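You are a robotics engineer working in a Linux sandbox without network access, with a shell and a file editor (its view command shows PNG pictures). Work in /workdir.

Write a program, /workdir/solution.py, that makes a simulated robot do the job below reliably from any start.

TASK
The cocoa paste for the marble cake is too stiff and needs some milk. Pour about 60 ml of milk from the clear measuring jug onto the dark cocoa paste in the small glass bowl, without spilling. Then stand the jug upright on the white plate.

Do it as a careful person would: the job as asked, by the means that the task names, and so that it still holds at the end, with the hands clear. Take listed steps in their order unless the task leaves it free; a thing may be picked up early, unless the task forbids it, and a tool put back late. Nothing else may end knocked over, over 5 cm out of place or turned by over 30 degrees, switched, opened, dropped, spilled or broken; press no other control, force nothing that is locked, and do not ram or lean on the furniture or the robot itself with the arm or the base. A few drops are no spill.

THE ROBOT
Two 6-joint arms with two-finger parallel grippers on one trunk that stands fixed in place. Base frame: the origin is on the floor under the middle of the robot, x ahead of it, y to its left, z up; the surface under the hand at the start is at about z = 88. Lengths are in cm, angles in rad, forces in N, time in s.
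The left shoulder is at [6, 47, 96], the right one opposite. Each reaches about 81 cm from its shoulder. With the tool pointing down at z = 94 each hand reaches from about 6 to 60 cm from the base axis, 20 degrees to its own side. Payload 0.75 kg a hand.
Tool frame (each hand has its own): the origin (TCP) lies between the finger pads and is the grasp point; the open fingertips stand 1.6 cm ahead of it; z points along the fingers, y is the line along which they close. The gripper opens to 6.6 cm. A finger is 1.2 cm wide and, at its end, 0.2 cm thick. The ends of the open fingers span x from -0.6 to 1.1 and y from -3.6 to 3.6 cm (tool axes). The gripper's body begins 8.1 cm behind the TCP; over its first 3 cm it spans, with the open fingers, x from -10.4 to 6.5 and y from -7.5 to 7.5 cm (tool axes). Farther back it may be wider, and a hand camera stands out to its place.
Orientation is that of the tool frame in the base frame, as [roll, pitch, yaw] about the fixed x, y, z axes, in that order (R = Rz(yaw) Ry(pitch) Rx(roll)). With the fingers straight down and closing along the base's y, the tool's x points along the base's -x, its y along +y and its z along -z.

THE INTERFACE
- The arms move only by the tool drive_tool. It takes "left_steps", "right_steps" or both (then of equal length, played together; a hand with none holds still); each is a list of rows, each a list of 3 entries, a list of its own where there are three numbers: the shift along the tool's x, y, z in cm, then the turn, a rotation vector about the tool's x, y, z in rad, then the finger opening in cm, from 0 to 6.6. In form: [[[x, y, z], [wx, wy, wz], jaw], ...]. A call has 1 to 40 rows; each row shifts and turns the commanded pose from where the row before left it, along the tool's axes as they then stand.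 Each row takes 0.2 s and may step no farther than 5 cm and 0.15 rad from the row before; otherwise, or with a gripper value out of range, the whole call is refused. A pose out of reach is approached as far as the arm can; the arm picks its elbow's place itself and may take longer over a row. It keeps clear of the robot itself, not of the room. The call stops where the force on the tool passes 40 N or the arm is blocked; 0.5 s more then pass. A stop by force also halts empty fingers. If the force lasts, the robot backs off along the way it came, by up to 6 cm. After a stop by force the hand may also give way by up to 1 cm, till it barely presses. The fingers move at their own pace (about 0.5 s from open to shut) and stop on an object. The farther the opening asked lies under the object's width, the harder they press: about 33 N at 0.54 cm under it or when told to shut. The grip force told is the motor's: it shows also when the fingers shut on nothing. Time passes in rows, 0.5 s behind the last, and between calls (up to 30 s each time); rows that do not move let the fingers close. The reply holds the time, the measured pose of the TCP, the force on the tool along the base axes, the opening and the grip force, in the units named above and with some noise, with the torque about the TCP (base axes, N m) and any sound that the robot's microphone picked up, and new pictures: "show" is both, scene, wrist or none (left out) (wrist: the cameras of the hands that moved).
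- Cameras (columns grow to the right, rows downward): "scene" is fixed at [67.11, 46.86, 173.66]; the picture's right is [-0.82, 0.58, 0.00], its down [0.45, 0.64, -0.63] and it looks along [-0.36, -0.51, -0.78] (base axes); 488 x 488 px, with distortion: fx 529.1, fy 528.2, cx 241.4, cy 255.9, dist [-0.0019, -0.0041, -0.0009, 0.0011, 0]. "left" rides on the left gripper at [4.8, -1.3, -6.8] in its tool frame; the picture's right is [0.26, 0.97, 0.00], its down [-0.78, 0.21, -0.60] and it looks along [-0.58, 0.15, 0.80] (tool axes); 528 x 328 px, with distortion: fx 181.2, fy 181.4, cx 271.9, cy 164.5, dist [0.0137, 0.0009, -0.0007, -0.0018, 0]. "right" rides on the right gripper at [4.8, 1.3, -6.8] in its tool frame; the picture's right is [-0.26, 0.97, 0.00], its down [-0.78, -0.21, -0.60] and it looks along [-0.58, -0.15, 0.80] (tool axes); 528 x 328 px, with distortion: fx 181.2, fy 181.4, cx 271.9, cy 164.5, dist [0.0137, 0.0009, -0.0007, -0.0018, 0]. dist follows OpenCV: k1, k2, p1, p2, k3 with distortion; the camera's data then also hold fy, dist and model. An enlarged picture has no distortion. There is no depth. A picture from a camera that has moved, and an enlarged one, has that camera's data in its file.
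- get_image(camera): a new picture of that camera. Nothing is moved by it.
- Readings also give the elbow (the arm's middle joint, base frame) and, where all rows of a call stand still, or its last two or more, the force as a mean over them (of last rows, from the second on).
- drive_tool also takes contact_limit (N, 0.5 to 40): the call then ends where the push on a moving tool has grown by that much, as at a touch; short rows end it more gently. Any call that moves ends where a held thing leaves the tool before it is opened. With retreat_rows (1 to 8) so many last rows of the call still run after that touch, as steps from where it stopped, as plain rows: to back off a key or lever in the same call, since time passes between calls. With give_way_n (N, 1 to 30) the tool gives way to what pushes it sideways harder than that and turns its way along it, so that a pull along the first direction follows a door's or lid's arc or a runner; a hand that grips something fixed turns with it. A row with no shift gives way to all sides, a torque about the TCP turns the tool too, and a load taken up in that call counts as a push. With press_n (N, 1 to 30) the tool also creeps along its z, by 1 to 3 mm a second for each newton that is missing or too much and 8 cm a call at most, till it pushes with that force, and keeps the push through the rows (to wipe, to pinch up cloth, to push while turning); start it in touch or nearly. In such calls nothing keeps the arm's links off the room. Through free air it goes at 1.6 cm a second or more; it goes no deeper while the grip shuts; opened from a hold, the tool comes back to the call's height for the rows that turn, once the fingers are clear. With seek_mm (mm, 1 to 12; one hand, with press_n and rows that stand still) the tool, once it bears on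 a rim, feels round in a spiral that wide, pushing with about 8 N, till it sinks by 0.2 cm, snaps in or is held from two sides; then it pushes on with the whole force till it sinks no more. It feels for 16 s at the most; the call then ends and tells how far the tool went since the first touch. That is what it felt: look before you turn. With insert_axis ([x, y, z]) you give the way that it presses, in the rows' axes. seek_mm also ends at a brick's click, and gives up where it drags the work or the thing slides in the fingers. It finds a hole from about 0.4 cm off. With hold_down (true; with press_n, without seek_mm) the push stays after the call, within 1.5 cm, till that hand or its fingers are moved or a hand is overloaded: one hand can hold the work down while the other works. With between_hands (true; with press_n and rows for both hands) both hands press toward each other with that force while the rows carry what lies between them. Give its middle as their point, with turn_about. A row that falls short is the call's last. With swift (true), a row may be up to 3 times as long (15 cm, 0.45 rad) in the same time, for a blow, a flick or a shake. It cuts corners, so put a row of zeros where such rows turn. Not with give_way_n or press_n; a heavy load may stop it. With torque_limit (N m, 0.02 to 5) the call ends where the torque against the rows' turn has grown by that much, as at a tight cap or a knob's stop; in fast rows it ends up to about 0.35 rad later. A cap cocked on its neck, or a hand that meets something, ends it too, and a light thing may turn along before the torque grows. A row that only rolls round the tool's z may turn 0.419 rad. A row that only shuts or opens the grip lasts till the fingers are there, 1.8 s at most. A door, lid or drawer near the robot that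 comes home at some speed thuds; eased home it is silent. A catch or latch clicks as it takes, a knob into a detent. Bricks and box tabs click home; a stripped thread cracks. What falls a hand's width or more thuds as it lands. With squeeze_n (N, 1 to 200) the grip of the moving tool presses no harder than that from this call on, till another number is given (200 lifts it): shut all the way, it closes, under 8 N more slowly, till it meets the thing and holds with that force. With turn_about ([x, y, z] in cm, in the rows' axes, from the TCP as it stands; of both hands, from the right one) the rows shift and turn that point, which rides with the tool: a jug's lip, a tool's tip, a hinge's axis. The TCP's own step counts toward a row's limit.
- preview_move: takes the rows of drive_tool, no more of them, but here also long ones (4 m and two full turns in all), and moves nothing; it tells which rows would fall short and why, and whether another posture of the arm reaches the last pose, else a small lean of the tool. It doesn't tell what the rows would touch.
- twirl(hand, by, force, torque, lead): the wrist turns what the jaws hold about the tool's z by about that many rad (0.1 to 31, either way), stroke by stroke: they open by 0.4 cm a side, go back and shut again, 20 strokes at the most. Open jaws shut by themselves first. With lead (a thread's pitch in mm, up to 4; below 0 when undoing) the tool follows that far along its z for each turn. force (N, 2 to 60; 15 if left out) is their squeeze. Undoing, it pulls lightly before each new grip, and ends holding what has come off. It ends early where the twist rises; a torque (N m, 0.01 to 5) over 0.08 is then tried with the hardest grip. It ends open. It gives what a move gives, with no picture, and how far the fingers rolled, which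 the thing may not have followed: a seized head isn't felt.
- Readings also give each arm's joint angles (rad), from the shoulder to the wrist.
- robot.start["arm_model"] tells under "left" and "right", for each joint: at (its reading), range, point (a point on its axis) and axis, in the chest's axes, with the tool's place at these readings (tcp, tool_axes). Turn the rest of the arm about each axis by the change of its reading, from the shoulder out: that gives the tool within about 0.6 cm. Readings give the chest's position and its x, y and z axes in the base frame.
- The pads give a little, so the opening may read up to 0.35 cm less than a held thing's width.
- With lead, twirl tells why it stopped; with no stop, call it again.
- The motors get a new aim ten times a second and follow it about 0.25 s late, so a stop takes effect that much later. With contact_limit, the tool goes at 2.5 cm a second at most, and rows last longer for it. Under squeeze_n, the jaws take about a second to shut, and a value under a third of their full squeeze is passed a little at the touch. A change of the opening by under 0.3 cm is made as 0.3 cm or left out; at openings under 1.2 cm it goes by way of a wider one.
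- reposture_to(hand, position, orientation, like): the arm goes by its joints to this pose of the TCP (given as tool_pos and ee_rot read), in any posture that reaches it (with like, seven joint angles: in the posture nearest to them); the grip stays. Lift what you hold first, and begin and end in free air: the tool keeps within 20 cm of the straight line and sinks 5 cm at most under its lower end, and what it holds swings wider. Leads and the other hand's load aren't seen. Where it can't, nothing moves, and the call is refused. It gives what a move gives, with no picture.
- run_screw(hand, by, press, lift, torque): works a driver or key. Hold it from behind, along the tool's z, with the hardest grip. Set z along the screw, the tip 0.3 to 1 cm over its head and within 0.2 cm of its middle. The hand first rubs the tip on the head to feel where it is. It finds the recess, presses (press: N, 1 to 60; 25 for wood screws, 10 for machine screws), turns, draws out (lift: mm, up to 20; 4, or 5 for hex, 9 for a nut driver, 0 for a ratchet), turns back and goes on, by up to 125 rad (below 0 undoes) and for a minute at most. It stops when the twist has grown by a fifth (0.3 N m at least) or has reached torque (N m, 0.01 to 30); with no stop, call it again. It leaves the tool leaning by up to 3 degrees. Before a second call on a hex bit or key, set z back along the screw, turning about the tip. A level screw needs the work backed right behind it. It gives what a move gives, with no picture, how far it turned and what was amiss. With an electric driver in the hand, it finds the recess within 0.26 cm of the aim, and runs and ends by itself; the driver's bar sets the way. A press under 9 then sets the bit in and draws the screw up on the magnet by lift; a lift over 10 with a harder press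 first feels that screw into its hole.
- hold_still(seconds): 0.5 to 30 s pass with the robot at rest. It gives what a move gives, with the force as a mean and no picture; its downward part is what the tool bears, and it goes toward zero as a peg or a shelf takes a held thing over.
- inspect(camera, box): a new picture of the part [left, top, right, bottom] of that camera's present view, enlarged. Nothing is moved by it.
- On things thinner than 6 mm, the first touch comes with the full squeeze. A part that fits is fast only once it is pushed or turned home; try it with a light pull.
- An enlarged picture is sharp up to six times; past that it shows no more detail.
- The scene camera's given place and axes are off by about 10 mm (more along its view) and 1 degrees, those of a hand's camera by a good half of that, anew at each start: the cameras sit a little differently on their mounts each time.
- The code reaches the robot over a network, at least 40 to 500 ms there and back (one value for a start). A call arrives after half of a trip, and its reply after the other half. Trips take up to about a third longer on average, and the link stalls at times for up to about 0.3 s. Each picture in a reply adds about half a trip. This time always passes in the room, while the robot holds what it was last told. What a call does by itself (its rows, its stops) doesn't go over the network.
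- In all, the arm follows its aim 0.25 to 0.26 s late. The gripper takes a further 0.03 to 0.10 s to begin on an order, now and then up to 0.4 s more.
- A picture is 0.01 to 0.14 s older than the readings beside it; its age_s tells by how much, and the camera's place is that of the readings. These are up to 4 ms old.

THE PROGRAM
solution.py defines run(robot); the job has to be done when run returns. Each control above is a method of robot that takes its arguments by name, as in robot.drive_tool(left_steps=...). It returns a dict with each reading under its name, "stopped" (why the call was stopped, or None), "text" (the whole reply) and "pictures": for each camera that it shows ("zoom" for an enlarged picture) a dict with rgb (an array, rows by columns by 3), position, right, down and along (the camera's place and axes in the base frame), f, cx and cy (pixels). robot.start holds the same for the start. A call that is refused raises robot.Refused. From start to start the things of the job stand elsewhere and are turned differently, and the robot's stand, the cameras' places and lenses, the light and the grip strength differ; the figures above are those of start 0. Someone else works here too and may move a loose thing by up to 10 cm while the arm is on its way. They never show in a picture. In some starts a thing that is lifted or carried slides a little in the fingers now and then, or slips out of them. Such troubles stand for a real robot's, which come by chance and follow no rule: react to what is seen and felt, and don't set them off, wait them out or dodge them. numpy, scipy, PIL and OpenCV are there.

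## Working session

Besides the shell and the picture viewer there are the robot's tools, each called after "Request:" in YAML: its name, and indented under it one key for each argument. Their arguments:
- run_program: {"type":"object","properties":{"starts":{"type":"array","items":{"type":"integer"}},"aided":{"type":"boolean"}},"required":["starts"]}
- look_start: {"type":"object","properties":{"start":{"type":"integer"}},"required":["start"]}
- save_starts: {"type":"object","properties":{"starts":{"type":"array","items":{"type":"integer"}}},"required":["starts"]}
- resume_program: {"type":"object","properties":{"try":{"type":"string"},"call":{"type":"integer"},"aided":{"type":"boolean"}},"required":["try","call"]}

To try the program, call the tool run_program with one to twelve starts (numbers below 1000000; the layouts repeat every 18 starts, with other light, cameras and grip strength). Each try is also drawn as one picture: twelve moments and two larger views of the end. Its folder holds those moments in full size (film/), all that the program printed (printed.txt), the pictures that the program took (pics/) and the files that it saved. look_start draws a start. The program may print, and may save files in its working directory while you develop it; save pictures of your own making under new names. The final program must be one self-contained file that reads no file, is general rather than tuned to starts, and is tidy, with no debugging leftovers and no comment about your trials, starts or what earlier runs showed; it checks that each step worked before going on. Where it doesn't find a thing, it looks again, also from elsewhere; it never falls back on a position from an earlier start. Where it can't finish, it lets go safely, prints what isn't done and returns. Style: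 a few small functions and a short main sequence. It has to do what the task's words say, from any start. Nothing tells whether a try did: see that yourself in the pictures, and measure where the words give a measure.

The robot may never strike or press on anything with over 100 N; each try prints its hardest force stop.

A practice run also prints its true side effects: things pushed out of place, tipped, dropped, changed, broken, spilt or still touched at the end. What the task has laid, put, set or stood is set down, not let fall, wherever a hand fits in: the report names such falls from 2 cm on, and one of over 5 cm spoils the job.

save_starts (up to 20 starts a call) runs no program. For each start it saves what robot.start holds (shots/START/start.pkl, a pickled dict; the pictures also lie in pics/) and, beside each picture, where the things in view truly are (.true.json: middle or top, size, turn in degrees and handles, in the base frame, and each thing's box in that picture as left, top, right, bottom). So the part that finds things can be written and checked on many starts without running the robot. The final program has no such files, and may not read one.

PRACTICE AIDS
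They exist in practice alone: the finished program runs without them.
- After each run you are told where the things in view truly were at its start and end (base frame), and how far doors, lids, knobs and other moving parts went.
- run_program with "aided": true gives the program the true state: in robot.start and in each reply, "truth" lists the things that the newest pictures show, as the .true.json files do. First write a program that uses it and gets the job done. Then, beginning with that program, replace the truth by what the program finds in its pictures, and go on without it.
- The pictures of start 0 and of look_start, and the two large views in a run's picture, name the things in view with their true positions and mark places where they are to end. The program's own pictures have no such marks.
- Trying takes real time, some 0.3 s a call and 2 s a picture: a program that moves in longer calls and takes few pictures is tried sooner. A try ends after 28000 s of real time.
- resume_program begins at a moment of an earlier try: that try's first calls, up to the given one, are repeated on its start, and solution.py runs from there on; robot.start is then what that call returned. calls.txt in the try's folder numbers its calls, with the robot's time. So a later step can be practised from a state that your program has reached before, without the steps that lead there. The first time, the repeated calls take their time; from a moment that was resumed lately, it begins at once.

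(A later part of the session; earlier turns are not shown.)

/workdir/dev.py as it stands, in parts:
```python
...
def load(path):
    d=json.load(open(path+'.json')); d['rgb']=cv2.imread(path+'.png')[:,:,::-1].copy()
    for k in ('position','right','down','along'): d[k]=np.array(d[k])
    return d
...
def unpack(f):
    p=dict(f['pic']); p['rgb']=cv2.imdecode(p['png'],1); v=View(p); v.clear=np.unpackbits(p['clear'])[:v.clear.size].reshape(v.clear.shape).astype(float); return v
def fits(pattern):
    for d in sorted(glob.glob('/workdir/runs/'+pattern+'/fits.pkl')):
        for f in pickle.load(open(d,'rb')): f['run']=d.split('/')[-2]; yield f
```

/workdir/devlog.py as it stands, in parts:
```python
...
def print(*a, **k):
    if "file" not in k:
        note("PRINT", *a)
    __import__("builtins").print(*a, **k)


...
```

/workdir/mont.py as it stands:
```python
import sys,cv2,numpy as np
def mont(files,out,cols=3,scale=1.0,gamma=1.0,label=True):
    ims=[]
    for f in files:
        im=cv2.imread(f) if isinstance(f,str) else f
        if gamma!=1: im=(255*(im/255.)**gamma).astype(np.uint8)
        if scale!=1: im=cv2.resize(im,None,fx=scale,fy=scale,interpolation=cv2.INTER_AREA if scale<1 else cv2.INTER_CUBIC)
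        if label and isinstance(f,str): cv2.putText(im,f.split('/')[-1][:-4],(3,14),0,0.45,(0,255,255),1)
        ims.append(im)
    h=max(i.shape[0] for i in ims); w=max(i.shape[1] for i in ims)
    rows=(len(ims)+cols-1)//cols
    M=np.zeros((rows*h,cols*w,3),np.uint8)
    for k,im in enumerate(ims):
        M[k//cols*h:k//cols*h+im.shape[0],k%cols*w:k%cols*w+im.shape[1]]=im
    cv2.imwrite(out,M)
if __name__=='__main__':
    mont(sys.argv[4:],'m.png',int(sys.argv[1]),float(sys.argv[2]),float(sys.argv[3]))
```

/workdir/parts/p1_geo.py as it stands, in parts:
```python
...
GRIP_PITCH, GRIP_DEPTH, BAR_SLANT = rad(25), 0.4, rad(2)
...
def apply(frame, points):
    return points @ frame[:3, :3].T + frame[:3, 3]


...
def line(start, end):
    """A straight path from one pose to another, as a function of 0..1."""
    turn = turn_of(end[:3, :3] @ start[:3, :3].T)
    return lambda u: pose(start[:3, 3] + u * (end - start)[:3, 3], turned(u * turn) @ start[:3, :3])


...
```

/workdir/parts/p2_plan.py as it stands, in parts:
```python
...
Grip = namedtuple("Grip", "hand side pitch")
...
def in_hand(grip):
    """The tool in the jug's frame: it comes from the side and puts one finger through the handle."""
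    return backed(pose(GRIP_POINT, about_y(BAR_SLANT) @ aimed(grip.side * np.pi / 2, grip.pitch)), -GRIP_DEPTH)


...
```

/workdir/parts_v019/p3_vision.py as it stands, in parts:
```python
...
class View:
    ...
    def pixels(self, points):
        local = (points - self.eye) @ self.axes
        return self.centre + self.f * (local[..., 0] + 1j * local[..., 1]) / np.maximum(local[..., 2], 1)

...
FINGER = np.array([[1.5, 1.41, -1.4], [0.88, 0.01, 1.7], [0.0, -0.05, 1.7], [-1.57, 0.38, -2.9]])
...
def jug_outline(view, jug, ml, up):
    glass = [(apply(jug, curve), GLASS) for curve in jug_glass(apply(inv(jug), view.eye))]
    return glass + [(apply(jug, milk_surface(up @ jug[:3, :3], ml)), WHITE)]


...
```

```bash
cd /workdir; grep -n -A32 "pick_up Grip(hand='right', side=1" runs/037_start45/dev.txt | cut -c1-230; echo; grep -n -A22 "pick_up Grip(hand='left', side=-1" runs/037_start31/dev.txt | cut -c1-230 | head -80
```

```text
37:  97.2 pick_up Grip(hand='right', side=1, pitch=np.float64(0.4363323129985824))
38- 101.1     jaw right 3.6 gap 3.60 [ 24.94 -80.63 121.8 ] TRUE [35.2, 15.7, 95.2] yaw -18.0 tilt 0 z [88.0, 102.5]
39- 111.5   o017 bowl [ 41.1  -15.46  88.19] 0.89 TRUE [42.7, -14.7, 92.5] yaw -102.0 tilt 0 z [88.0, 97.0]
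40- 111.5   o018 aim_at [34.2  17.25 88.28] yaw -18.3 tilt 2.2 ml 124.8 g 0.80 w 0.75 moved 2.6 3deg TRUE [35.2, 15.7, 95.2] yaw -18.0 tilt 0 z [88.0, 102.5]
41- 114.4   o019 fit_st [31.46 15.82 88.06] yaw -16.1 tilt 1.2 ml 115.1 g 0.45 w 0.02 moved 0.1 1deg TRUE [35.2, 15.7, 95.2] yaw -18.0 tilt 0 z [88.0, 102.5]
42- 114.4   o020 fit_st [31.52 15.86 88.02] yaw -16.5 tilt 1.0 ml 115.3 g 0.47 w 0.02 moved 0.2 1deg TRUE [35.2, 15.7, 95.2] yaw -18.0 tilt 0 z [88.0, 102.5]
43- 114.4   o021 fit_st [34.04  3.87 88.19] yaw 54.5 tilt 1.4 ml 115.0 g 0.26 w 0.01 moved 0.1 1deg TRUE [35.2, 15.7, 95.2] yaw -18.0 tilt 0 z [88.0, 102.5]
44- 114.4   o022 aim_at [33.96 17.08 88.28] yaw -18.8 tilt 2.0 ml 127.5 g 0.67 w 0.73 moved 0.3 1deg TRUE [35.2, 15.7, 95.2] yaw -18.0 tilt 0 z [88.0, 102.5]
45- 125.7     settle 3 calls, off 0.16 [ 0.08  0.06 -0.12] lead [-0.16  0.3   0.31] 0.6deg F [-8.7, -10.9, 1.6] gap 3.60
46- 125.7   o023 aim_at [33.87 16.51 88.63] yaw -18.6 tilt 2.1 ml 115.0 g 0.46 w 0.00 moved 0.7 0deg TRUE [35.2, 15.7, 95.2] yaw -18.0 tilt 0 z [88.0, 102.5]
47- 129.5     settle 3 calls, off 0.29 [ 0.05 -0.14 -0.25] lead [-0.06 -0.09  2.41] 2.3deg F [8.5, 11.4, -6.2] gap 3.60
48- 129.5   o024 aim_at [33.89 16.42 88.5 ] yaw -18.5 tilt 2.4 ml 115.0 g 0.42 w 0.00 moved 0.1 1deg TRUE [35.2, 15.7, 95.2] yaw -18.0 tilt 0 z [88.0, 102.5]
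49- 134.3     settle 3 calls, off 0.24 [-0.14  0.18 -0.09] lead [ 0.15  0.07 -0.2 ] 0.3deg F [-11.7, -13.1, 3.3] gap 3.60
50- 136.1     jaw right 2.2 gap 2.20 [41.98 12.02 98.52] TRUE [35.5, 16.0, 95.2] yaw -13.0 tilt 0 z [88.0, 102.5]
51- 138.5     settle 2 calls, off 0.06 [-0.03 -0.04  0.04] lead [-0.07  0.3  -0.29] 0.2deg F [-9.9, -13.9, 3.7] gap 2.20
52- 140.3     jaw right 0.0 gap 0.96 [42.67 13.57 97.84] TRUE [35.4, 16.0, 95.3] yaw -13.0 tilt 0 z [88.0, 102.5]
53- 140.3   o025 check_ [31.58 16.39 87.78] yaw -17.2 tilt 1.2 ml 121.2 g 0.56 w 0.20 moved 2.2 3deg TRUE [35.4, 16.0, 95.3] yaw -13.0 tilt 0 z [88.0, 102.5]
54- 140.3 pour
55- 140.3 carry [ 41.97 -15.85 106.44] yaw -100.0 tilt 0.0
56- 140.3   o026 bowl [ 42.01 -15.58  88.22] 0.87 TRUE [42.7, -14.7, 92.5] yaw -102.0 tilt 0 z [88.0, 97.0]
57- 145.0     LEAD right 3.9 [-0.26 -0.32  3.92] 3.4deg at [ 40.62  11.04 106.63]
58- 154.7   o027 bowl [ 42.1  -15.38  87.93] 0.54 TRUE [42.7, -14.7, 92.5] yaw -102.0 tilt 0 z [88.0, 97.0]
59- 154.7   o028 bowl [ 42.09 -15.43  87.98] 0.53 TRUE [42.7, -14.7, 92.5] yaw -102.0 tilt 0 z [88.0, 97.0]
60- 154.7   o029 bowl [40.1  -8.48 88.49] 0.25 TRUE [42.7, -14.7, 92.5] yaw -102.0 tilt 0 z [88.0, 97.0]
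61- 154.7   o030 watch [ 43.48 -18.4  101.71] yaw -96.9 tilt 3.4 ml 127.0 g 0.78 w 0.47 moved 4.2 3deg TRUE [43.8, -18.7, 108.9] yaw -98.0 tilt 4 z [101.1, 116.7]
62- 159.3     settle 1 calls, off 1.17 [-0.36 -0.66  0.9 ] lead [0.15 0.32 0.45] 1.0deg F [-4.2, -10.3, -10.4] gap 0.96
63- 165.2   o031 watch [ 39.95 -24.11 104.52] yaw -97.1 tilt 38.4 ml 135.9 g 0.79 w 0.73 moved 1.3 2deg TRUE [40.9, -20.2, 110.9] yaw -99.0 tilt 40 z [99.8, 122.1]
64- 165.2   o032 bowl [ 42.08 -15.41  87.97] 0.69 TRUE [42.7, -14.7, 92.5] yaw -102.0 tilt 0 z [88.0, 97.0]
65- 169.9     settle 1 calls, off 0.12 [0.07 0.02 0.1 ] lead [0.08 0.27 0.22] 1.2deg F [-4.0, -9.0, -4.2] gap 0.96
66- 171.6   o033 watch [ 39.95 -28.26 104.71] yaw -99.0 tilt 57.8 ml 124.2 g 0.74 w 0.59 moved 0.6 1deg TRUE [41.3, -21.7, 109.2] yaw -102.0 tilt 58 z [98.0, 120.5]
67- 171.6   o034 bowl [ 42.02 -15.53  88.2 ] 0.60 TRUE [42.7, -14.7, 92.5] yaw -102.0 tilt 0 z [88.0, 97.0]
68- 171.6   o035 bowl [ 42.02 -15.55  88.21] 0.60 TRUE [42.7, -14.7, 92.5] yaw -102.0 tilt 0 z [88.0, 97.0]
69- 171.6   o036 bowl [52.37 -8.44 87.98] 0.26 TRUE [42.7, -14.7, 92.5] yaw -102.0 tilt 0 z [88.0, 97.0]

7:  16.0 pick_up Grip(hand='left', side=-1, pitch=np.float64(0.4363323129985824))
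8-  21.6     jaw left 3.6 gap 3.60 [ 25.12  80.46 121.52] TRUE [31.9, 14.0, 95.2] yaw 73.0 tilt 0 z [88.0, 102.5]
9-  28.5   o004 bowl [ 42.72 -10.05  88.41] 0.87 TRUE [42.8, -9.6, 92.5] yaw 155.0 tilt 0 z [88.0, 97.0]
10-  28.5   o005 aim_at [31.16 12.01 88.02] yaw 73.1 tilt 4.7 ml 124.3 g 0.66 w 0.64 moved 1.0 5deg TRUE [31.9, 14.0, 95.2] yaw 73.0 tilt 0 z [88.0, 102.5]
11-  31.5   o006 fit_st [31.   12.2  88.06] yaw 73.2 tilt 0.9 ml 128.8 g 0.86 w 0.73 moved 0.4 0deg TRUE [31.9, 14.0, 95.2] yaw 73.0 tilt 0 z [88.0, 102.5]
12-  31.5   o007 aim_at [30.4  11.55 88.11] yaw 72.3 tilt 5.0 ml 124.4 g 0.56 w 0.81 moved 0.9 1deg TRUE [31.9, 14.0, 95.2] yaw 73.0 tilt 0 z [88.0, 102.5]
13-  37.2     settle 1 calls, off 0.30 [-0.19 -0.23 -0.01] lead [ 0.07  0.11 -0.47] 1.0deg F [-1.6, -0.1, 7.0] gap 3.60
14-  37.2   o008 aim_at [31.08 11.71 87.74] yaw 72.9 tilt 5.3 ml 115.0 g 0.53 w 0.00 moved 0.7 1deg TRUE [31.9, 14.0, 95.2] yaw 73.0 tilt 0 z [88.0, 102.5]
15-  39.1     settle 1 calls, off 0.10 [ 0.04  0.09 -0.02] lead [ 0.03  0.02 -0.45] 0.8deg F [-1.8, 3.8, 3.9] gap 3.60
16-  39.1   o009 aim_at [31.36 11.83 87.26] yaw 73.4 tilt 6.4 ml 115.0 g 0.54 w 0.00 moved 0.4 2deg TRUE [31.9, 14.0, 95.2] yaw 73.0 tilt 0 z [88.0, 102.5]
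17-  42.5     settle 2 calls, off 0.10 [-0.02 -0.06 -0.08] lead [ 0.15 -0.13 -0.07] 0.3deg F [-5.5, 7.8, -1.3] gap 3.58
18-  44.3     jaw left 2.2 gap 2.18 [32.04 20.34 97.98] TRUE [31.9, 14.0, 95.2] yaw 73.0 tilt 0 z [88.0, 102.5]
19-  46.8     settle 2 calls, off 0.09 [ 0.08 -0.04 -0.  ] lead [ 0.21 -0.14 -0.27] 0.6deg F [-7.5, 8.2, 3.2] gap 2.18
20-  48.6     jaw left 0.0 gap 0.96 [33.99 19.86 97.24] TRUE [33.0, 13.4, 95.3] yaw 73.0 tilt 0 z [88.0, 102.5]
21-  48.6   o010 check_ [32.02 11.65 88.04] yaw 72.3 tilt 0.9 ml 127.0 g 0.83 w 0.74 moved 1.6 7deg TRUE [33.0, 13.4, 95.3] yaw 73.0 tilt 0 z [88.0, 102.5]
22-  48.6 PRINT Trying again: the handle has been pushed to the fingertips.
23-  48.6 let_go
24-  48.6 withdraw
25-  52.4     jaw left 2.2 gap 2.16 [34.   19.85 97.22] TRUE [33.0, 13.4, 95.2] yaw 73.0 tilt 0 z [88.0, 102.5]
26-  58.9     backed out TRUE [33.0, 13.4, 95.2] yaw 73.0 tilt 0 z [88.0, 102.5]
27-  67.8 look_round
28-  67.8   o011 bowl [ 42.72 -10.06  88.42] 0.87 TRUE [42.8, -9.6, 92.5] yaw 155.0 tilt 0 z [88.0, 97.0]
29-  67.8   o012 plate [63.73 15.57 88.12] 0.85 TRUE [64.0, 16.0, 89.0] yaw -90.0 tilt 0 z [88.0, 90.0]
--
31:  67.8 pick_up Grip(hand='left', side=-1, pitch=np.float64(0.4363323129985824))
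32-  72.0     jaw left 3.6 gap 3.56 [ 24.97  79.81 122.69] TRUE [33.0, 13.4, 95.2] yaw 73.0 tilt 0 z [88.0, 102.5]
33-  79.0   o014 bowl [ 42.7  -10.05  88.39] 0.87 TRUE [42.8, -9.6, 92.5] yaw 155.0 tilt 0 z [88.0, 97.0]
34-  79.0   o015 aim_at [32.15 11.6  87.96] yaw 73.4 tilt 5.7 ml 138.6 g 0.68 w 0.68 moved 1.2 6deg TRUE [33.0, 13.4, 95.2] yaw 73.0 tilt 0 z [88.0, 102.5]
35-  81.9   o016 fit_st [32.03 11.63 88.04] yaw 72.2 tilt 0.8 ml 128.4 g 0.85 w 0.74 moved 0.3 0deg TRUE [33.0, 13.4, 95.2] yaw 73.0 tilt 0 z [88.0, 102.5]
36-  81.9   o017 aim_at [31.5  10.88 88.  ] yaw 73.0 tilt 5.3 ml 132.8 g 0.58 w 0.80 moved 0.9 1deg TRUE [33.0, 13.4, 95.2] yaw 73.0 tilt 0 z [88.0, 102.5]
37-  87.7     settle 1 calls, off 0.14 [-0.08 -0.02 -0.11] lead [0.09 0.04 0.11] 0.5deg F [-0.5, -0.2, 5.1] gap 3.56
38-  87.7   o018 aim_at [32.08 11.37 87.38] yaw 73.3 tilt 6.4 ml 115.0 g 0.55 w 0.00 moved 0.7 1deg TRUE [33.0, 13.4, 95.2] yaw 73.0 tilt 0 z [88.0, 102.5]
39-  89.4     settle 1 calls, off 0.13 [-0.09  0.06 -0.06] lead [ 0.19 -0.02  0.17] 0.5deg F [-1.6, 1.4, 5.4] gap 3.56
40-  89.4   o019 aim_at [32.22 11.35 87.18] yaw 73.5 tilt 6.6 ml 115.0 g 0.50 w 0.00 moved 0.2 0deg TRUE [33.0, 13.4, 95.2] yaw 73.0 tilt 0 z [88.0, 102.5]
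41-  92.6     settle 2 calls, off 0.10 [ 0.09  0.03 -0.02] lead [ 0.12 -0.36  0.45] 0.9deg F [-2.2, 10.8, 1.5] gap 3.56
42-  94.4     jaw left 2.2 gap 2.16 [33.06 19.8  98.02] TRUE [33.0, 13.4, 95.2] yaw 73.0 tilt 0 z [88.0, 102.5]
43-  96.9     settle 2 calls, off 0.12 [ 0.01 -0.05 -0.11] lead [ 0.37 -0.14  0.52] 1.2deg F [-6.8, 10.4, 2.8] gap 2.16
44-  98.7     jaw left 0.0 gap 0.96 [34.86 19.3  97.1 ] TRUE [34.1, 12.8, 95.3] yaw 73.0 tilt 0 z [88.0, 102.5]
45-  98.7   o020 check_ [32.96 11.12 87.87] yaw 71.6 tilt 1.0 ml 122.8 g 0.82 w 0.74 moved 1.7 7deg TRUE [34.1, 12.8, 95.3] yaw 73.0 tilt 0 z [88.0, 102.5]
46-  98.7 carry [30.17  5.36 88.  ] yaw 120.0 tilt 0.0 6.0
47-  98.7   o021 bowl [ 41.89 -10.37  88.37] 0.87 TRUE [42.8, -9.6, 92.5] yaw 155.0 tilt 0 z [88.0, 97.0]
48- 110.3 put_down [30.17  5.36 88.  ]
49- 110.3   o022 watch [29.95  6.11 93.58] yaw 120.3 tilt 3.1 ml 123.2 g 0.77 w 0.68 moved 0.9 3deg TRUE [30.5, 8.3, 100.4] yaw 121.0 tilt 2 z [92.8, 108.0]
50- 112.5     settle 1 calls, off 0.30 [-0.07  0.12 -0.27] lead [ 0.11 -0.21  0.76] 2.1deg F [0.9, 7.2, 0.0] gap 0.96
51- 112.5   o023 watch [29.96  5.48 91.71] yaw 120.7 tilt 0.6 ml 124.4 g 0.78 w 0.75 moved 0.1 1deg TRUE [30.3, 7.5, 98.6] yaw 121.0 tilt 1 z [91.2, 106.0]
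52- 114.5     settle 1 calls, off 0.23 [-0.07 -0.11  0.19] lead [ 0.18 -0.1   0.57] 2.0deg F [-0.8, -0.4, 2.6] gap 0.96
53- 118.2     settle 3 calls, off 0.46 [0.14 0.1  0.43] lead [-0.14 -0.24 -0.87] 2.0deg F [-4.2, 6.1, 16.1] gap 0.96
```

```bash
cd /workdir; python mont.py 3 1.0 1.0 runs/037_start31/o007.jpg runs/037_start31/o008.jpg runs/037_start31/o009.jpg runs/037_start31/g01.jpg runs/037_start31/o010.jpg runs/037_start31/g03.jpg; python -c "
from PIL import Image; print(Image.open('m.png').size)"
```

```text
(1584, 976)
```

View /workdir/m.png

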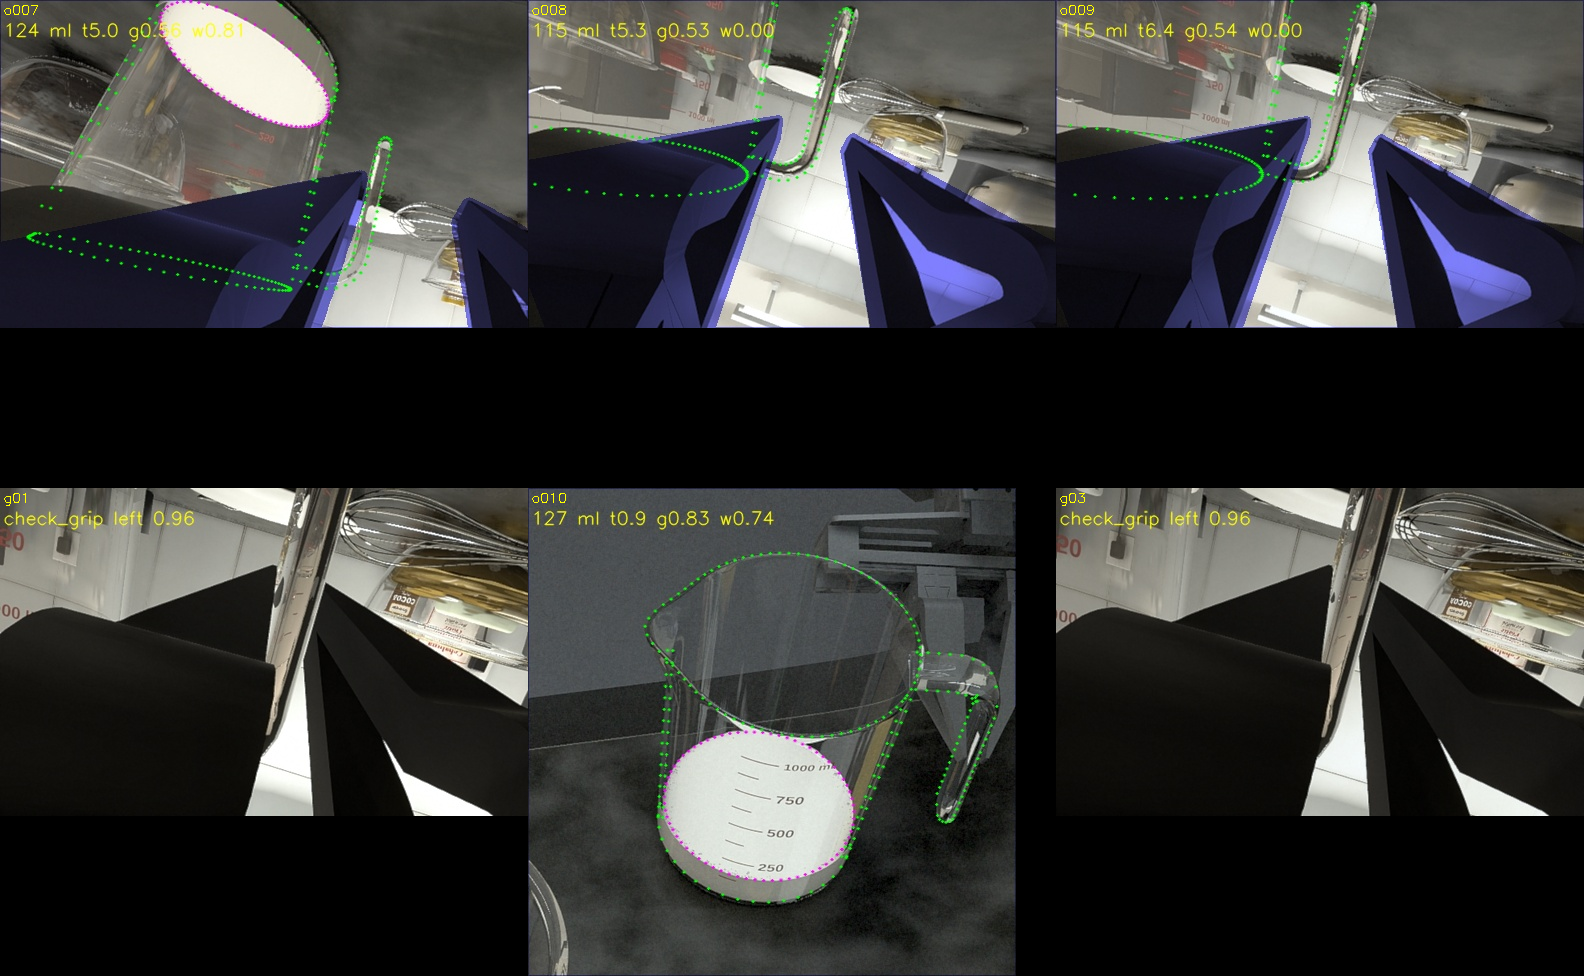

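```bash
cd /workdir; for r in 033 034 035 036; do echo == $r; cat runs/${r}_start45/printed.txt | cut -c1-170 | head -50; ls runs/${r}_start45; done
```

```text
== 033
71.6 [43.26, 17.7, 96.64] [-3.004, 1.122, -2.974] 3.58 [([45.3, 10.6, 95.2], 87.0)]
73.0 [43.29, 17.68, 96.64] [-3.002, 1.12, -2.969] 3.58 [([45.3, 10.6, 95.3], 87.0)]
74.9 [43.34, 17.6, 96.61] [-3.001, 1.117, -2.974] 2.78 [([45.3, 10.6, 95.2], 87.0)]
76.7 [43.38, 17.5, 96.63] [-2.993, 1.12, -2.967] 1.98 [([45.3, 10.6, 95.2], 87.0)]
78.2 [43.38, 17.54, 96.59] [-3.011, 1.119, -2.985] 1.38 [([45.3, 10.5, 95.2], 87.0)]
80.0 [43.41, 17.54, 96.59] [-3.009, 1.12, -2.981] 0.98 [([45.4, 10.3, 95.3], 87.0)]
c0.png
c1.png
c2.png
c3.png
c4.png
calls.txt
film
film.png
pics
printed.txt
solution.py
== 034
70.6 [43.09, 17.76, 96.72] [-2.992, 1.122, -2.96] 3.58 [-10.6, 12.2, 2.6] [([45.2, 10.7, 95.3], 88.0)]
70.6 [43.09, 17.76, 96.72] [-2.992, 1.122, -2.96] 3.58 [-10.6, 12.2, 2.6] [([45.2, 10.7, 95.3], 88.0)]
c0.png
c1.png
calls.txt
film
film.png
pics
printed.txt
solution.py
== 035
68.0 [39.27, 17.63, 98.25] [-2.99, 1.135, -2.955] 3.6 [-5.2, 13.7, 0.6] [([44.3, 11.1, 95.2], 92.0)]
68.0 [39.27, 17.63, 98.25] [-2.99, 1.135, -2.955] 3.6 [-5.2, 13.7, 0.6] [([44.3, 11.1, 95.2], 92.0)]
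c0.png
c1.png
calls.txt
film
film.png
pics
printed.txt
solution.py
== 036
start        [44.3, 11.1, 95.2] 92.0 tilt 0 gap 3.60 rel [ 5.03 -6.5  -3.  ]
depth 1.4
before       [44.3, 11.1, 95.2] 92.0 tilt 0 gap 3.60 rel [ 5.03 -6.5  -3.  ]
in           [46.0, 10.8, 95.3] 90.0 tilt 0 gap 2.38 rel [ 1.46 -7.15 -0.82]
shut         [46.1, 10.6, 95.3] 90.0 tilt 0 gap 0.96 rel [ 1.47 -7.31 -0.83]
lifted       [47.1, 11.0, 99.5] 97.0 tilt 6 gap 0.92 rel [ 2.35 -6.86 -3.01]
rocked 25    [47.0, 11.0, 100.4] 98.0 tilt 5 gap 0.92 rel [ 2.41 -6.91 -2.87]
rocked -15   [46.9, 10.9, 100.1] 97.0 tilt 5 gap 0.92 rel [ 2.3  -6.91 -2.94]
shaken       [46.6, 10.8, 100.2] 97.0 tilt 3 gap 0.88 rel [ 1.95 -7.03 -2.88]
opened       [46.7, 10.4, 95.2] 95.0 tilt 0 gap 2.36 rel [ 2.6  -7.15  1.41]
depth 0.7
before       [46.7, 10.4, 95.2] 95.0 tilt 0 gap 2.36 rel [ 6.94 -7.01  0.44]
in           [47.7, 10.3, 95.3] 94.0 tilt 0 gap 2.42 rel [ 1.83 -6.89 -1.12]
shut         [47.9, 9.9, 95.2] 94.0 tilt 0 gap 0.89 rel [ 1.87 -7.24 -1.2 ]
lifted       [48.3, 10.2, 98.6] 99.0 tilt 7 gap 0.90 rel [ 2.33 -6.84 -2.37]
rocked 25    [48.7, 10.4, 101.3] 102.0 tilt 6 gap 0.92 rel [ 2.84 -6.81 -2.03]
rocked -15   [48.5, 10.4, 101.2] 100.0 tilt 6 gap 0.92 rel [ 2.64 -6.83 -2.17]
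shaken       [48.6, 10.3, 101.3] 100.0 tilt 6 gap 0.92 rel [ 2.62 -6.92 -2.04]
opened       [48.7, 10.2, 95.2] 101.0 tilt 0 gap 2.39 rel [ 2.93 -6.98 -0.64]
depth 0.0
before       [48.7, 10.2, 95.2] 101.0 tilt 0 gap 2.39 rel [ 7.27 -6.5  -1.19]
in           [48.7, 10.1, 95.3] 101.0 tilt 0 gap 2.39 rel [ 2.52 -6.73 -1.51]
shut         [48.9, 9.7, 95.2] 101.0 tilt 0 gap 0.88 rel [ 2.6  -7.11 -1.58]
lifted       [49.6, 10.0, 97.8] 106.0 tilt 7 gap 0.91 rel [ 3.07 -6.53 -3.4 ]
rocked 25    [49.7, 10.2, 100.6] 107.0 tilt 4 gap 0.89 rel [ 3.36 -6.67 -2.97]
rocked -15   [49.5, 10.1, 100.8] 106.0 tilt 4 gap 0.89 rel [ 3.21 -6.73 -2.97]
shaken       [48.7, 9.8, 100.8] 103.0 tilt 5 gap 0.84 rel [ 2.39 -6.92 -2.86]
opened       [49.0, 9.5, 95.2] 103.0 tilt 0 gap 2.42 rel [ 3.09 -7.37  0.24]
depth -0.8
before       [49.0, 9.5, 95.2] 103.0 tilt 0 gap 2.42 rel [ 7.35 -6.5  -0.41]
in           [49.0, 9.5, 95.2] 103.0 tilt 0 gap 2.42 rel [ 3.53 -6.52 -1.93]
shut         [49.1, 9.1, 95.2] 102.0 tilt 0 gap 0.97 rel [ 3.56 -6.92 -1.91]
lifted       [49.1, 9.0, 98.8] 102.0 tilt 5 gap 0.96 rel [ 3.32 -6.57 -2.67]
rocked 25    [50.4, 9.6, 101.7] 112.0 tilt 5 gap 0.98 rel [ 4.9  -6.26 -2.22]
rocked -15   [48.9, 9.2, 101.2] 102.0 tilt 2 gap 0.98 rel [ 3.39 -6.73 -2.87]
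shaken       [49.0, 9.3, 101.3] 102.0 tilt 2 gap 0.98 rel [ 3.45 -6.65 -2.8 ]
opened       [49.1, 9.0, 95.2] 101.0 tilt 0 gap 2.36 rel [ 3.71 -6.73 -0.37]
c-0.8.png
c0.0.png
c0.7.png
c1.4.png
calls.txt
film
film.png
pics
printed.txt
solution.py
```

```bash
cd /workdir; cat dev.py | head -60; python - <<'E'
import pickle,cv2,numpy as np,glob
ims=[]
for f in sorted(glob.glob("runs/037_*/fits.pkl")):
    for r in pickle.load(open(f,"rb")):
        if r["who"][-1]=="check_grip":
            im=cv2.imdecode(r["pic"]["png"],1)[:,:,::-1]
            im=(255*(im/255)**0.5).astype(np.uint8).copy()
            cv2.putText(im,"%s n%d gap %.2f"%(f.split("/")[1],r["n"],r["gap"]),(3,20),0,0.6,(0,255,255),1)
            cv2.imwrite("/tmp/cg_%s_%03d.png"%(f.split("/")[1],r["n"]),im)
            print(f,r["n"],r["gap"])
E
```

```text
import pickle,json,time,sys,glob,os
for _p in sorted(glob.glob('/workdir/parts/p*.py')): exec(compile(open(_p).read(),_p,'exec'))
from mont import mont
np.set_printoptions(precision=2,suppress=True,linewidth=200)
deg=np.degrees
def load(path):
    d=json.load(open(path+'.json')); d['rgb']=cv2.imread(path+'.png')[:,:,::-1].copy()
    for k in ('position','right','down','along'): d[k]=np.array(d[k])
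    return d
def overlay(view,outline,s=1.6,gamma=.7,text=''):
    im=cv2.resize((255*(view.rgb[:,:,::-1]/255)**gamma).astype(np.uint8),None,fx=s,fy=s,interpolation=cv2.INTER_CUBIC)
    for c,k in outline:
        for u in view.pixels(c):
            if abs(u)<3000: cv2.circle(im,(int(((u.real+.5)*s-.5)*16),int(((u.imag+.5)*s-.5)*16)),16,[(0,255,0),(255,0,255)][k],-1,cv2.LINE_AA,4)
    cv2.putText(im,text,(3,16),0,0.55,(0,255,255),1,cv2.LINE_AA)
    return im
def jug_true(t):
    y=rad(t['yaw']); return standing(np.array(t['centre'])-1.4*about_z(y)[:,0],y)
def zooms(): return [pickle.load(open(f'/workdir/data/z{i}.pkl','rb')) for i in range(18)]
def unpack(f):
    p=dict(f['pic']); p['rgb']=cv2.imdecode(p['png'],1); v=View(p); v.clear=np.unpackbits(p['clear'])[:v.clear.size].reshape(v.clear.shape).astype(float); return v
def fits(pattern):
    for d in sorted(glob.glob('/workdir/runs/'+pattern+'/fits.pkl')):
        for f in pickle.load(open(d,'rb')): f['run']=d.split('/')[-2]; yield f
runs/037_start12/fits.pkl 10 0.94
runs/037_start12/fits.pkl 22 0.61
runs/037_start12/fits.pkl 34 0.86
runs/037_start12/fits.pkl 67 0.61
runs/037_start13/fits.pkl 10 0.9
runs/037_start13/fits.pkl 22 0.64
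runs/037_start13/fits.pkl 51 0.55
runs/037_start133/fits.pkl 9 0.6
runs/037_start133/fits.pkl 49 0.82
runs/037_start21/fits.pkl 9 0.94
runs/037_start21/fits.pkl 23 0.83
runs/037_start21/fits.pkl 57 0.57
runs/037_start31/fits.pkl 10 0.96
runs/037_start31/fits.pkl 20 0.96
runs/037_start31/fits.pkl 32 0.62
runs/037_start31/fits.pkl 64 0.62
runs/037_start350/fits.pkl 9 0.8
runs/037_start350/fits.pkl 45 0.66
runs/037_start38/fits.pkl 10 0.82
runs/037_start45/fits.pkl 10 0.83
runs/037_start45/fits.pkl 25 0.96
```

```bash
cd /workdir; python mont.py 4 1.0 1.0 /tmp/cg_037_start12_010.png /tmp/cg_037_start13_010.png /tmp/cg_037_start31_010.png /tmp/cg_037_start21_009.png /tmp/cg_037_start12_022.png /tmp/cg_037_start13_022.png /tmp/cg_037_start31_032.png /tmp/cg_037_start21_057.png /tmp/cg_037_start45_010.png /tmp/cg_037_start45_025.png /tmp/cg_037_start133_009.png /tmp/cg_037_start38_010.png
```

```text
(no output)
```

View /workdir/m.png

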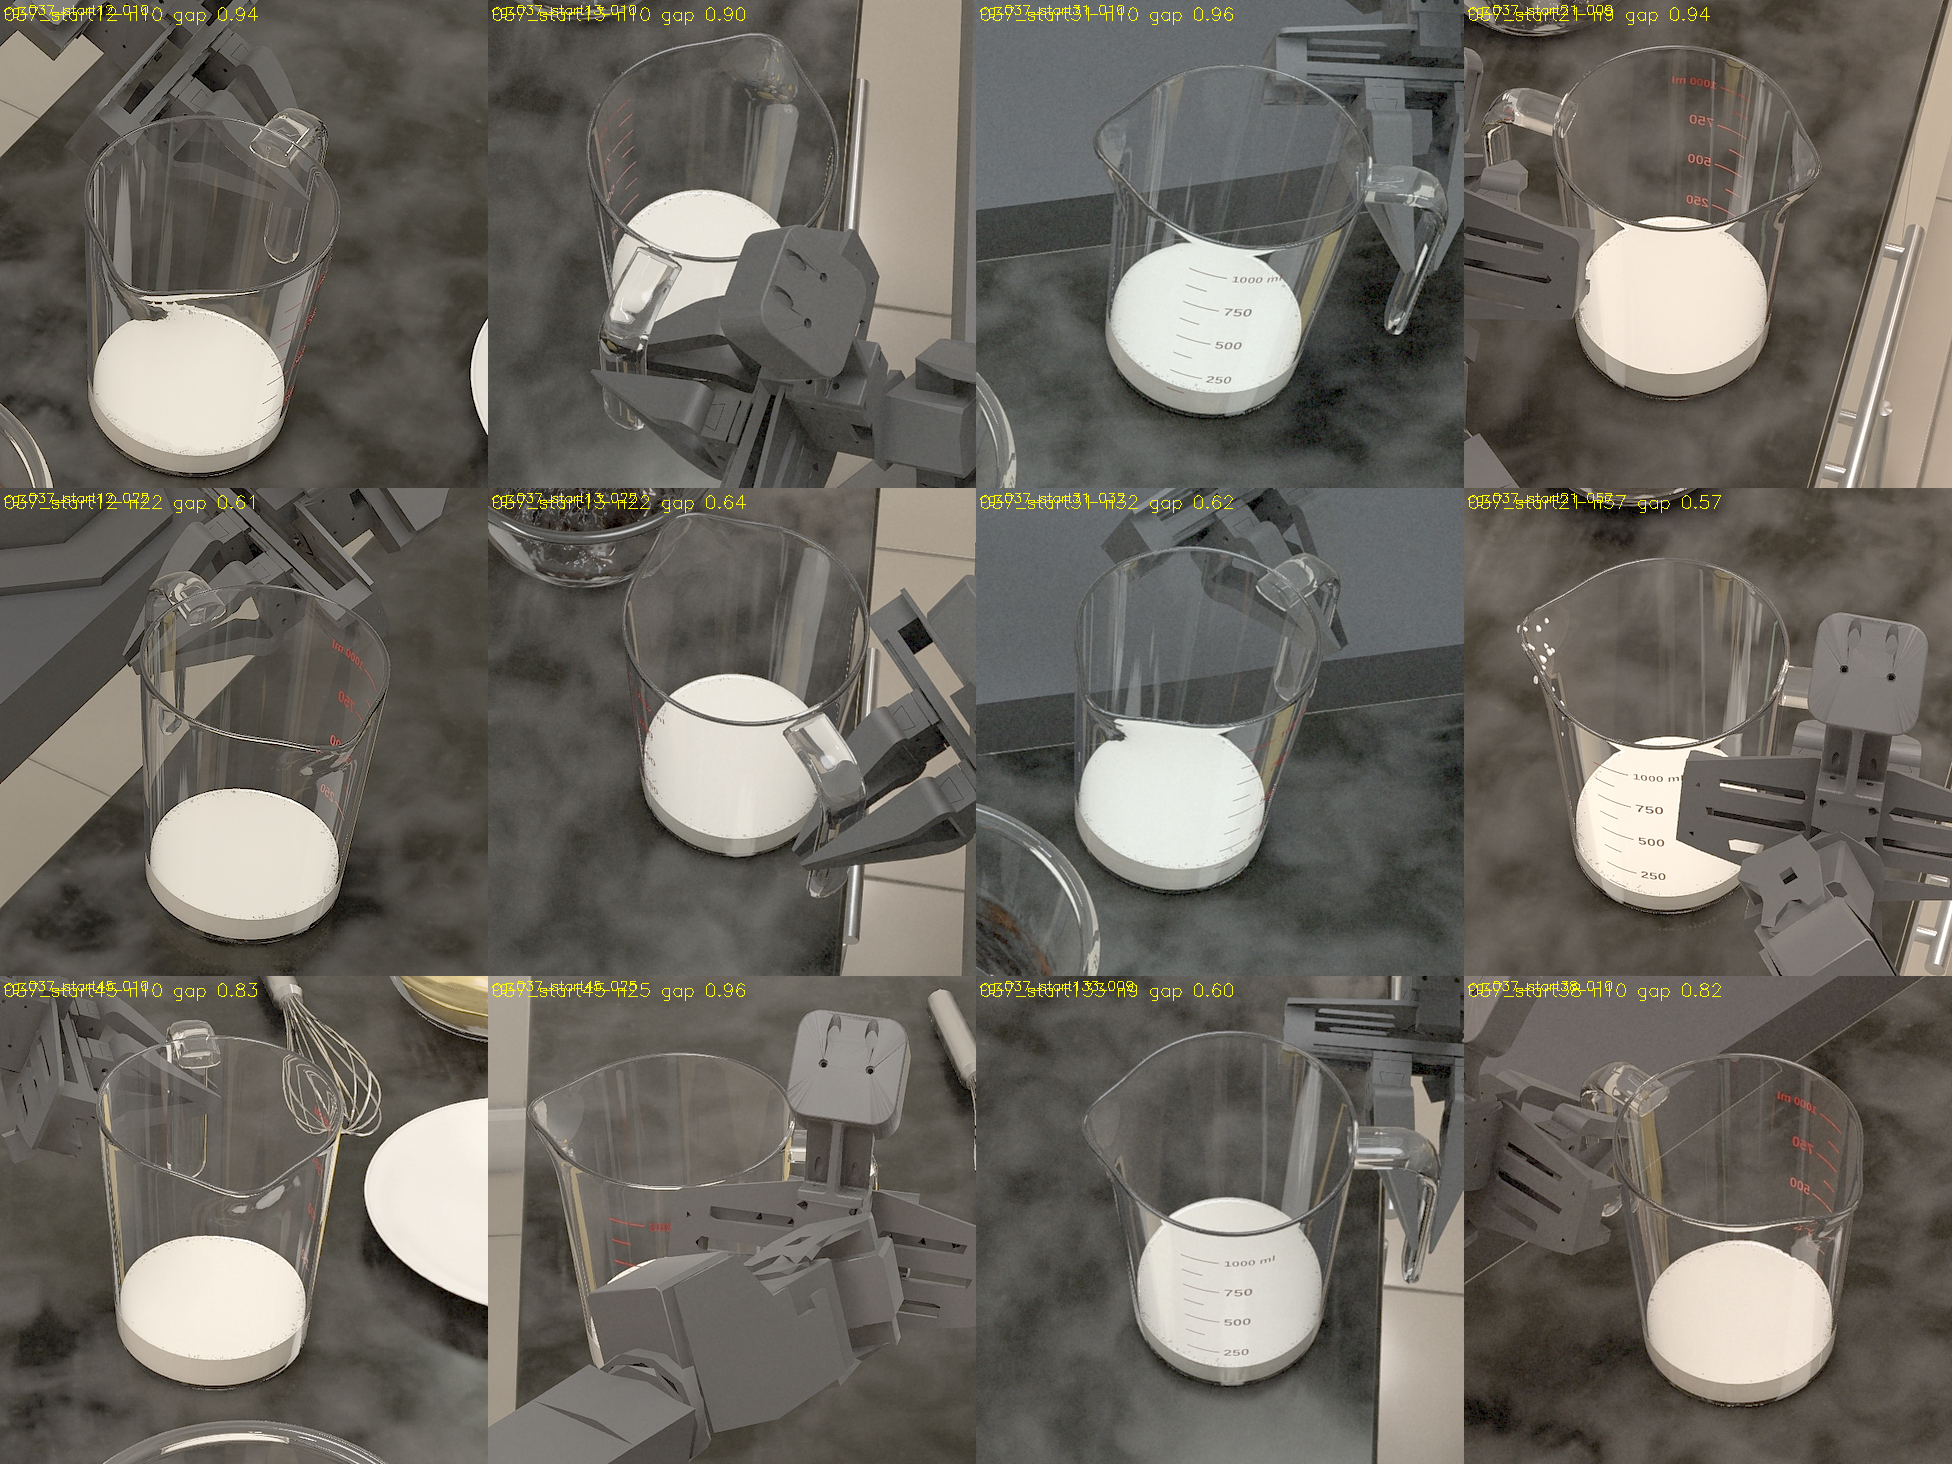

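```bash
cd /workdir; cat > t34.py <<'E'
from dev import *
import re
want=[("037_start31",10),("037_start133",9),("037_start13",10),("037_start13",22),("037_start12",10),("037_start21",9)]
files=[]
for f in fits("037*"):
    if (f["run"],f["n"]) not in want: continue
    v=unpack(f); jug=f["seen"][0]
    side=int(np.sign((inv(jug)@f["tool"])[1,2]))
    tool=jug@in_hand(Grip("left",side,GRIP_PITCH))
    c=v.pixels(apply(tool,np.array([0,0,-3.5])))
    s=2.2
    im=cv2.resize((255*(v.rgb[:,:,::-1]/255)**.5).astype(np.uint8),None,fx=s,fy=s,interpolation=cv2.INTER_CUBIC)
    def P(p):
        u=v.pixels(np.array(p,float)); return (int((u.real+.5)*s),int((u.imag+.5)*s))
    for sy in (1,-1):
        pts=[apply(tool,q*[1,sy,1]) for q in FINGER+[0,f["gap"]/2,0]]
        for a,b in zip(pts,pts[1:]): cv2.line(im,P(a),P(b),(255,0,255),1,cv2.LINE_AA)
        for x in (-2,2):
            cv2.line(im,P(apply(tool,np.array([x,0,-8.1]))),P(apply(tool,np.array([x,7.5*sy,-8.1]))),(0,255,255),1,cv2.LINE_AA)
    for cc,k in jug_outline(v,jug,100,jug[:3,2])[:2]:
        for p in cc: cv2.circle(im,P(p),1,(0,255,0),-1)
    im=cv2.copyMakeBorder(im,400,400,400,400,0)
    x,y=int(c.real*s)+400,int(c.imag*s)+400
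    im=im[y-320:y+320,x-320:x+320].copy()
    cv2.putText(im,"gap %.2f side %d"%(f["gap"],side),(3,40),0,0.7,(0,255,255),1)
    n="/tmp/t_%s_%d.png"%(f["run"],f["n"]); cv2.imwrite(n,im); files.append(n)
os.system("python mont.py 3 1.0 1.0 "+" ".join(files))
E
python t34.py
```

```text
(no output)
```

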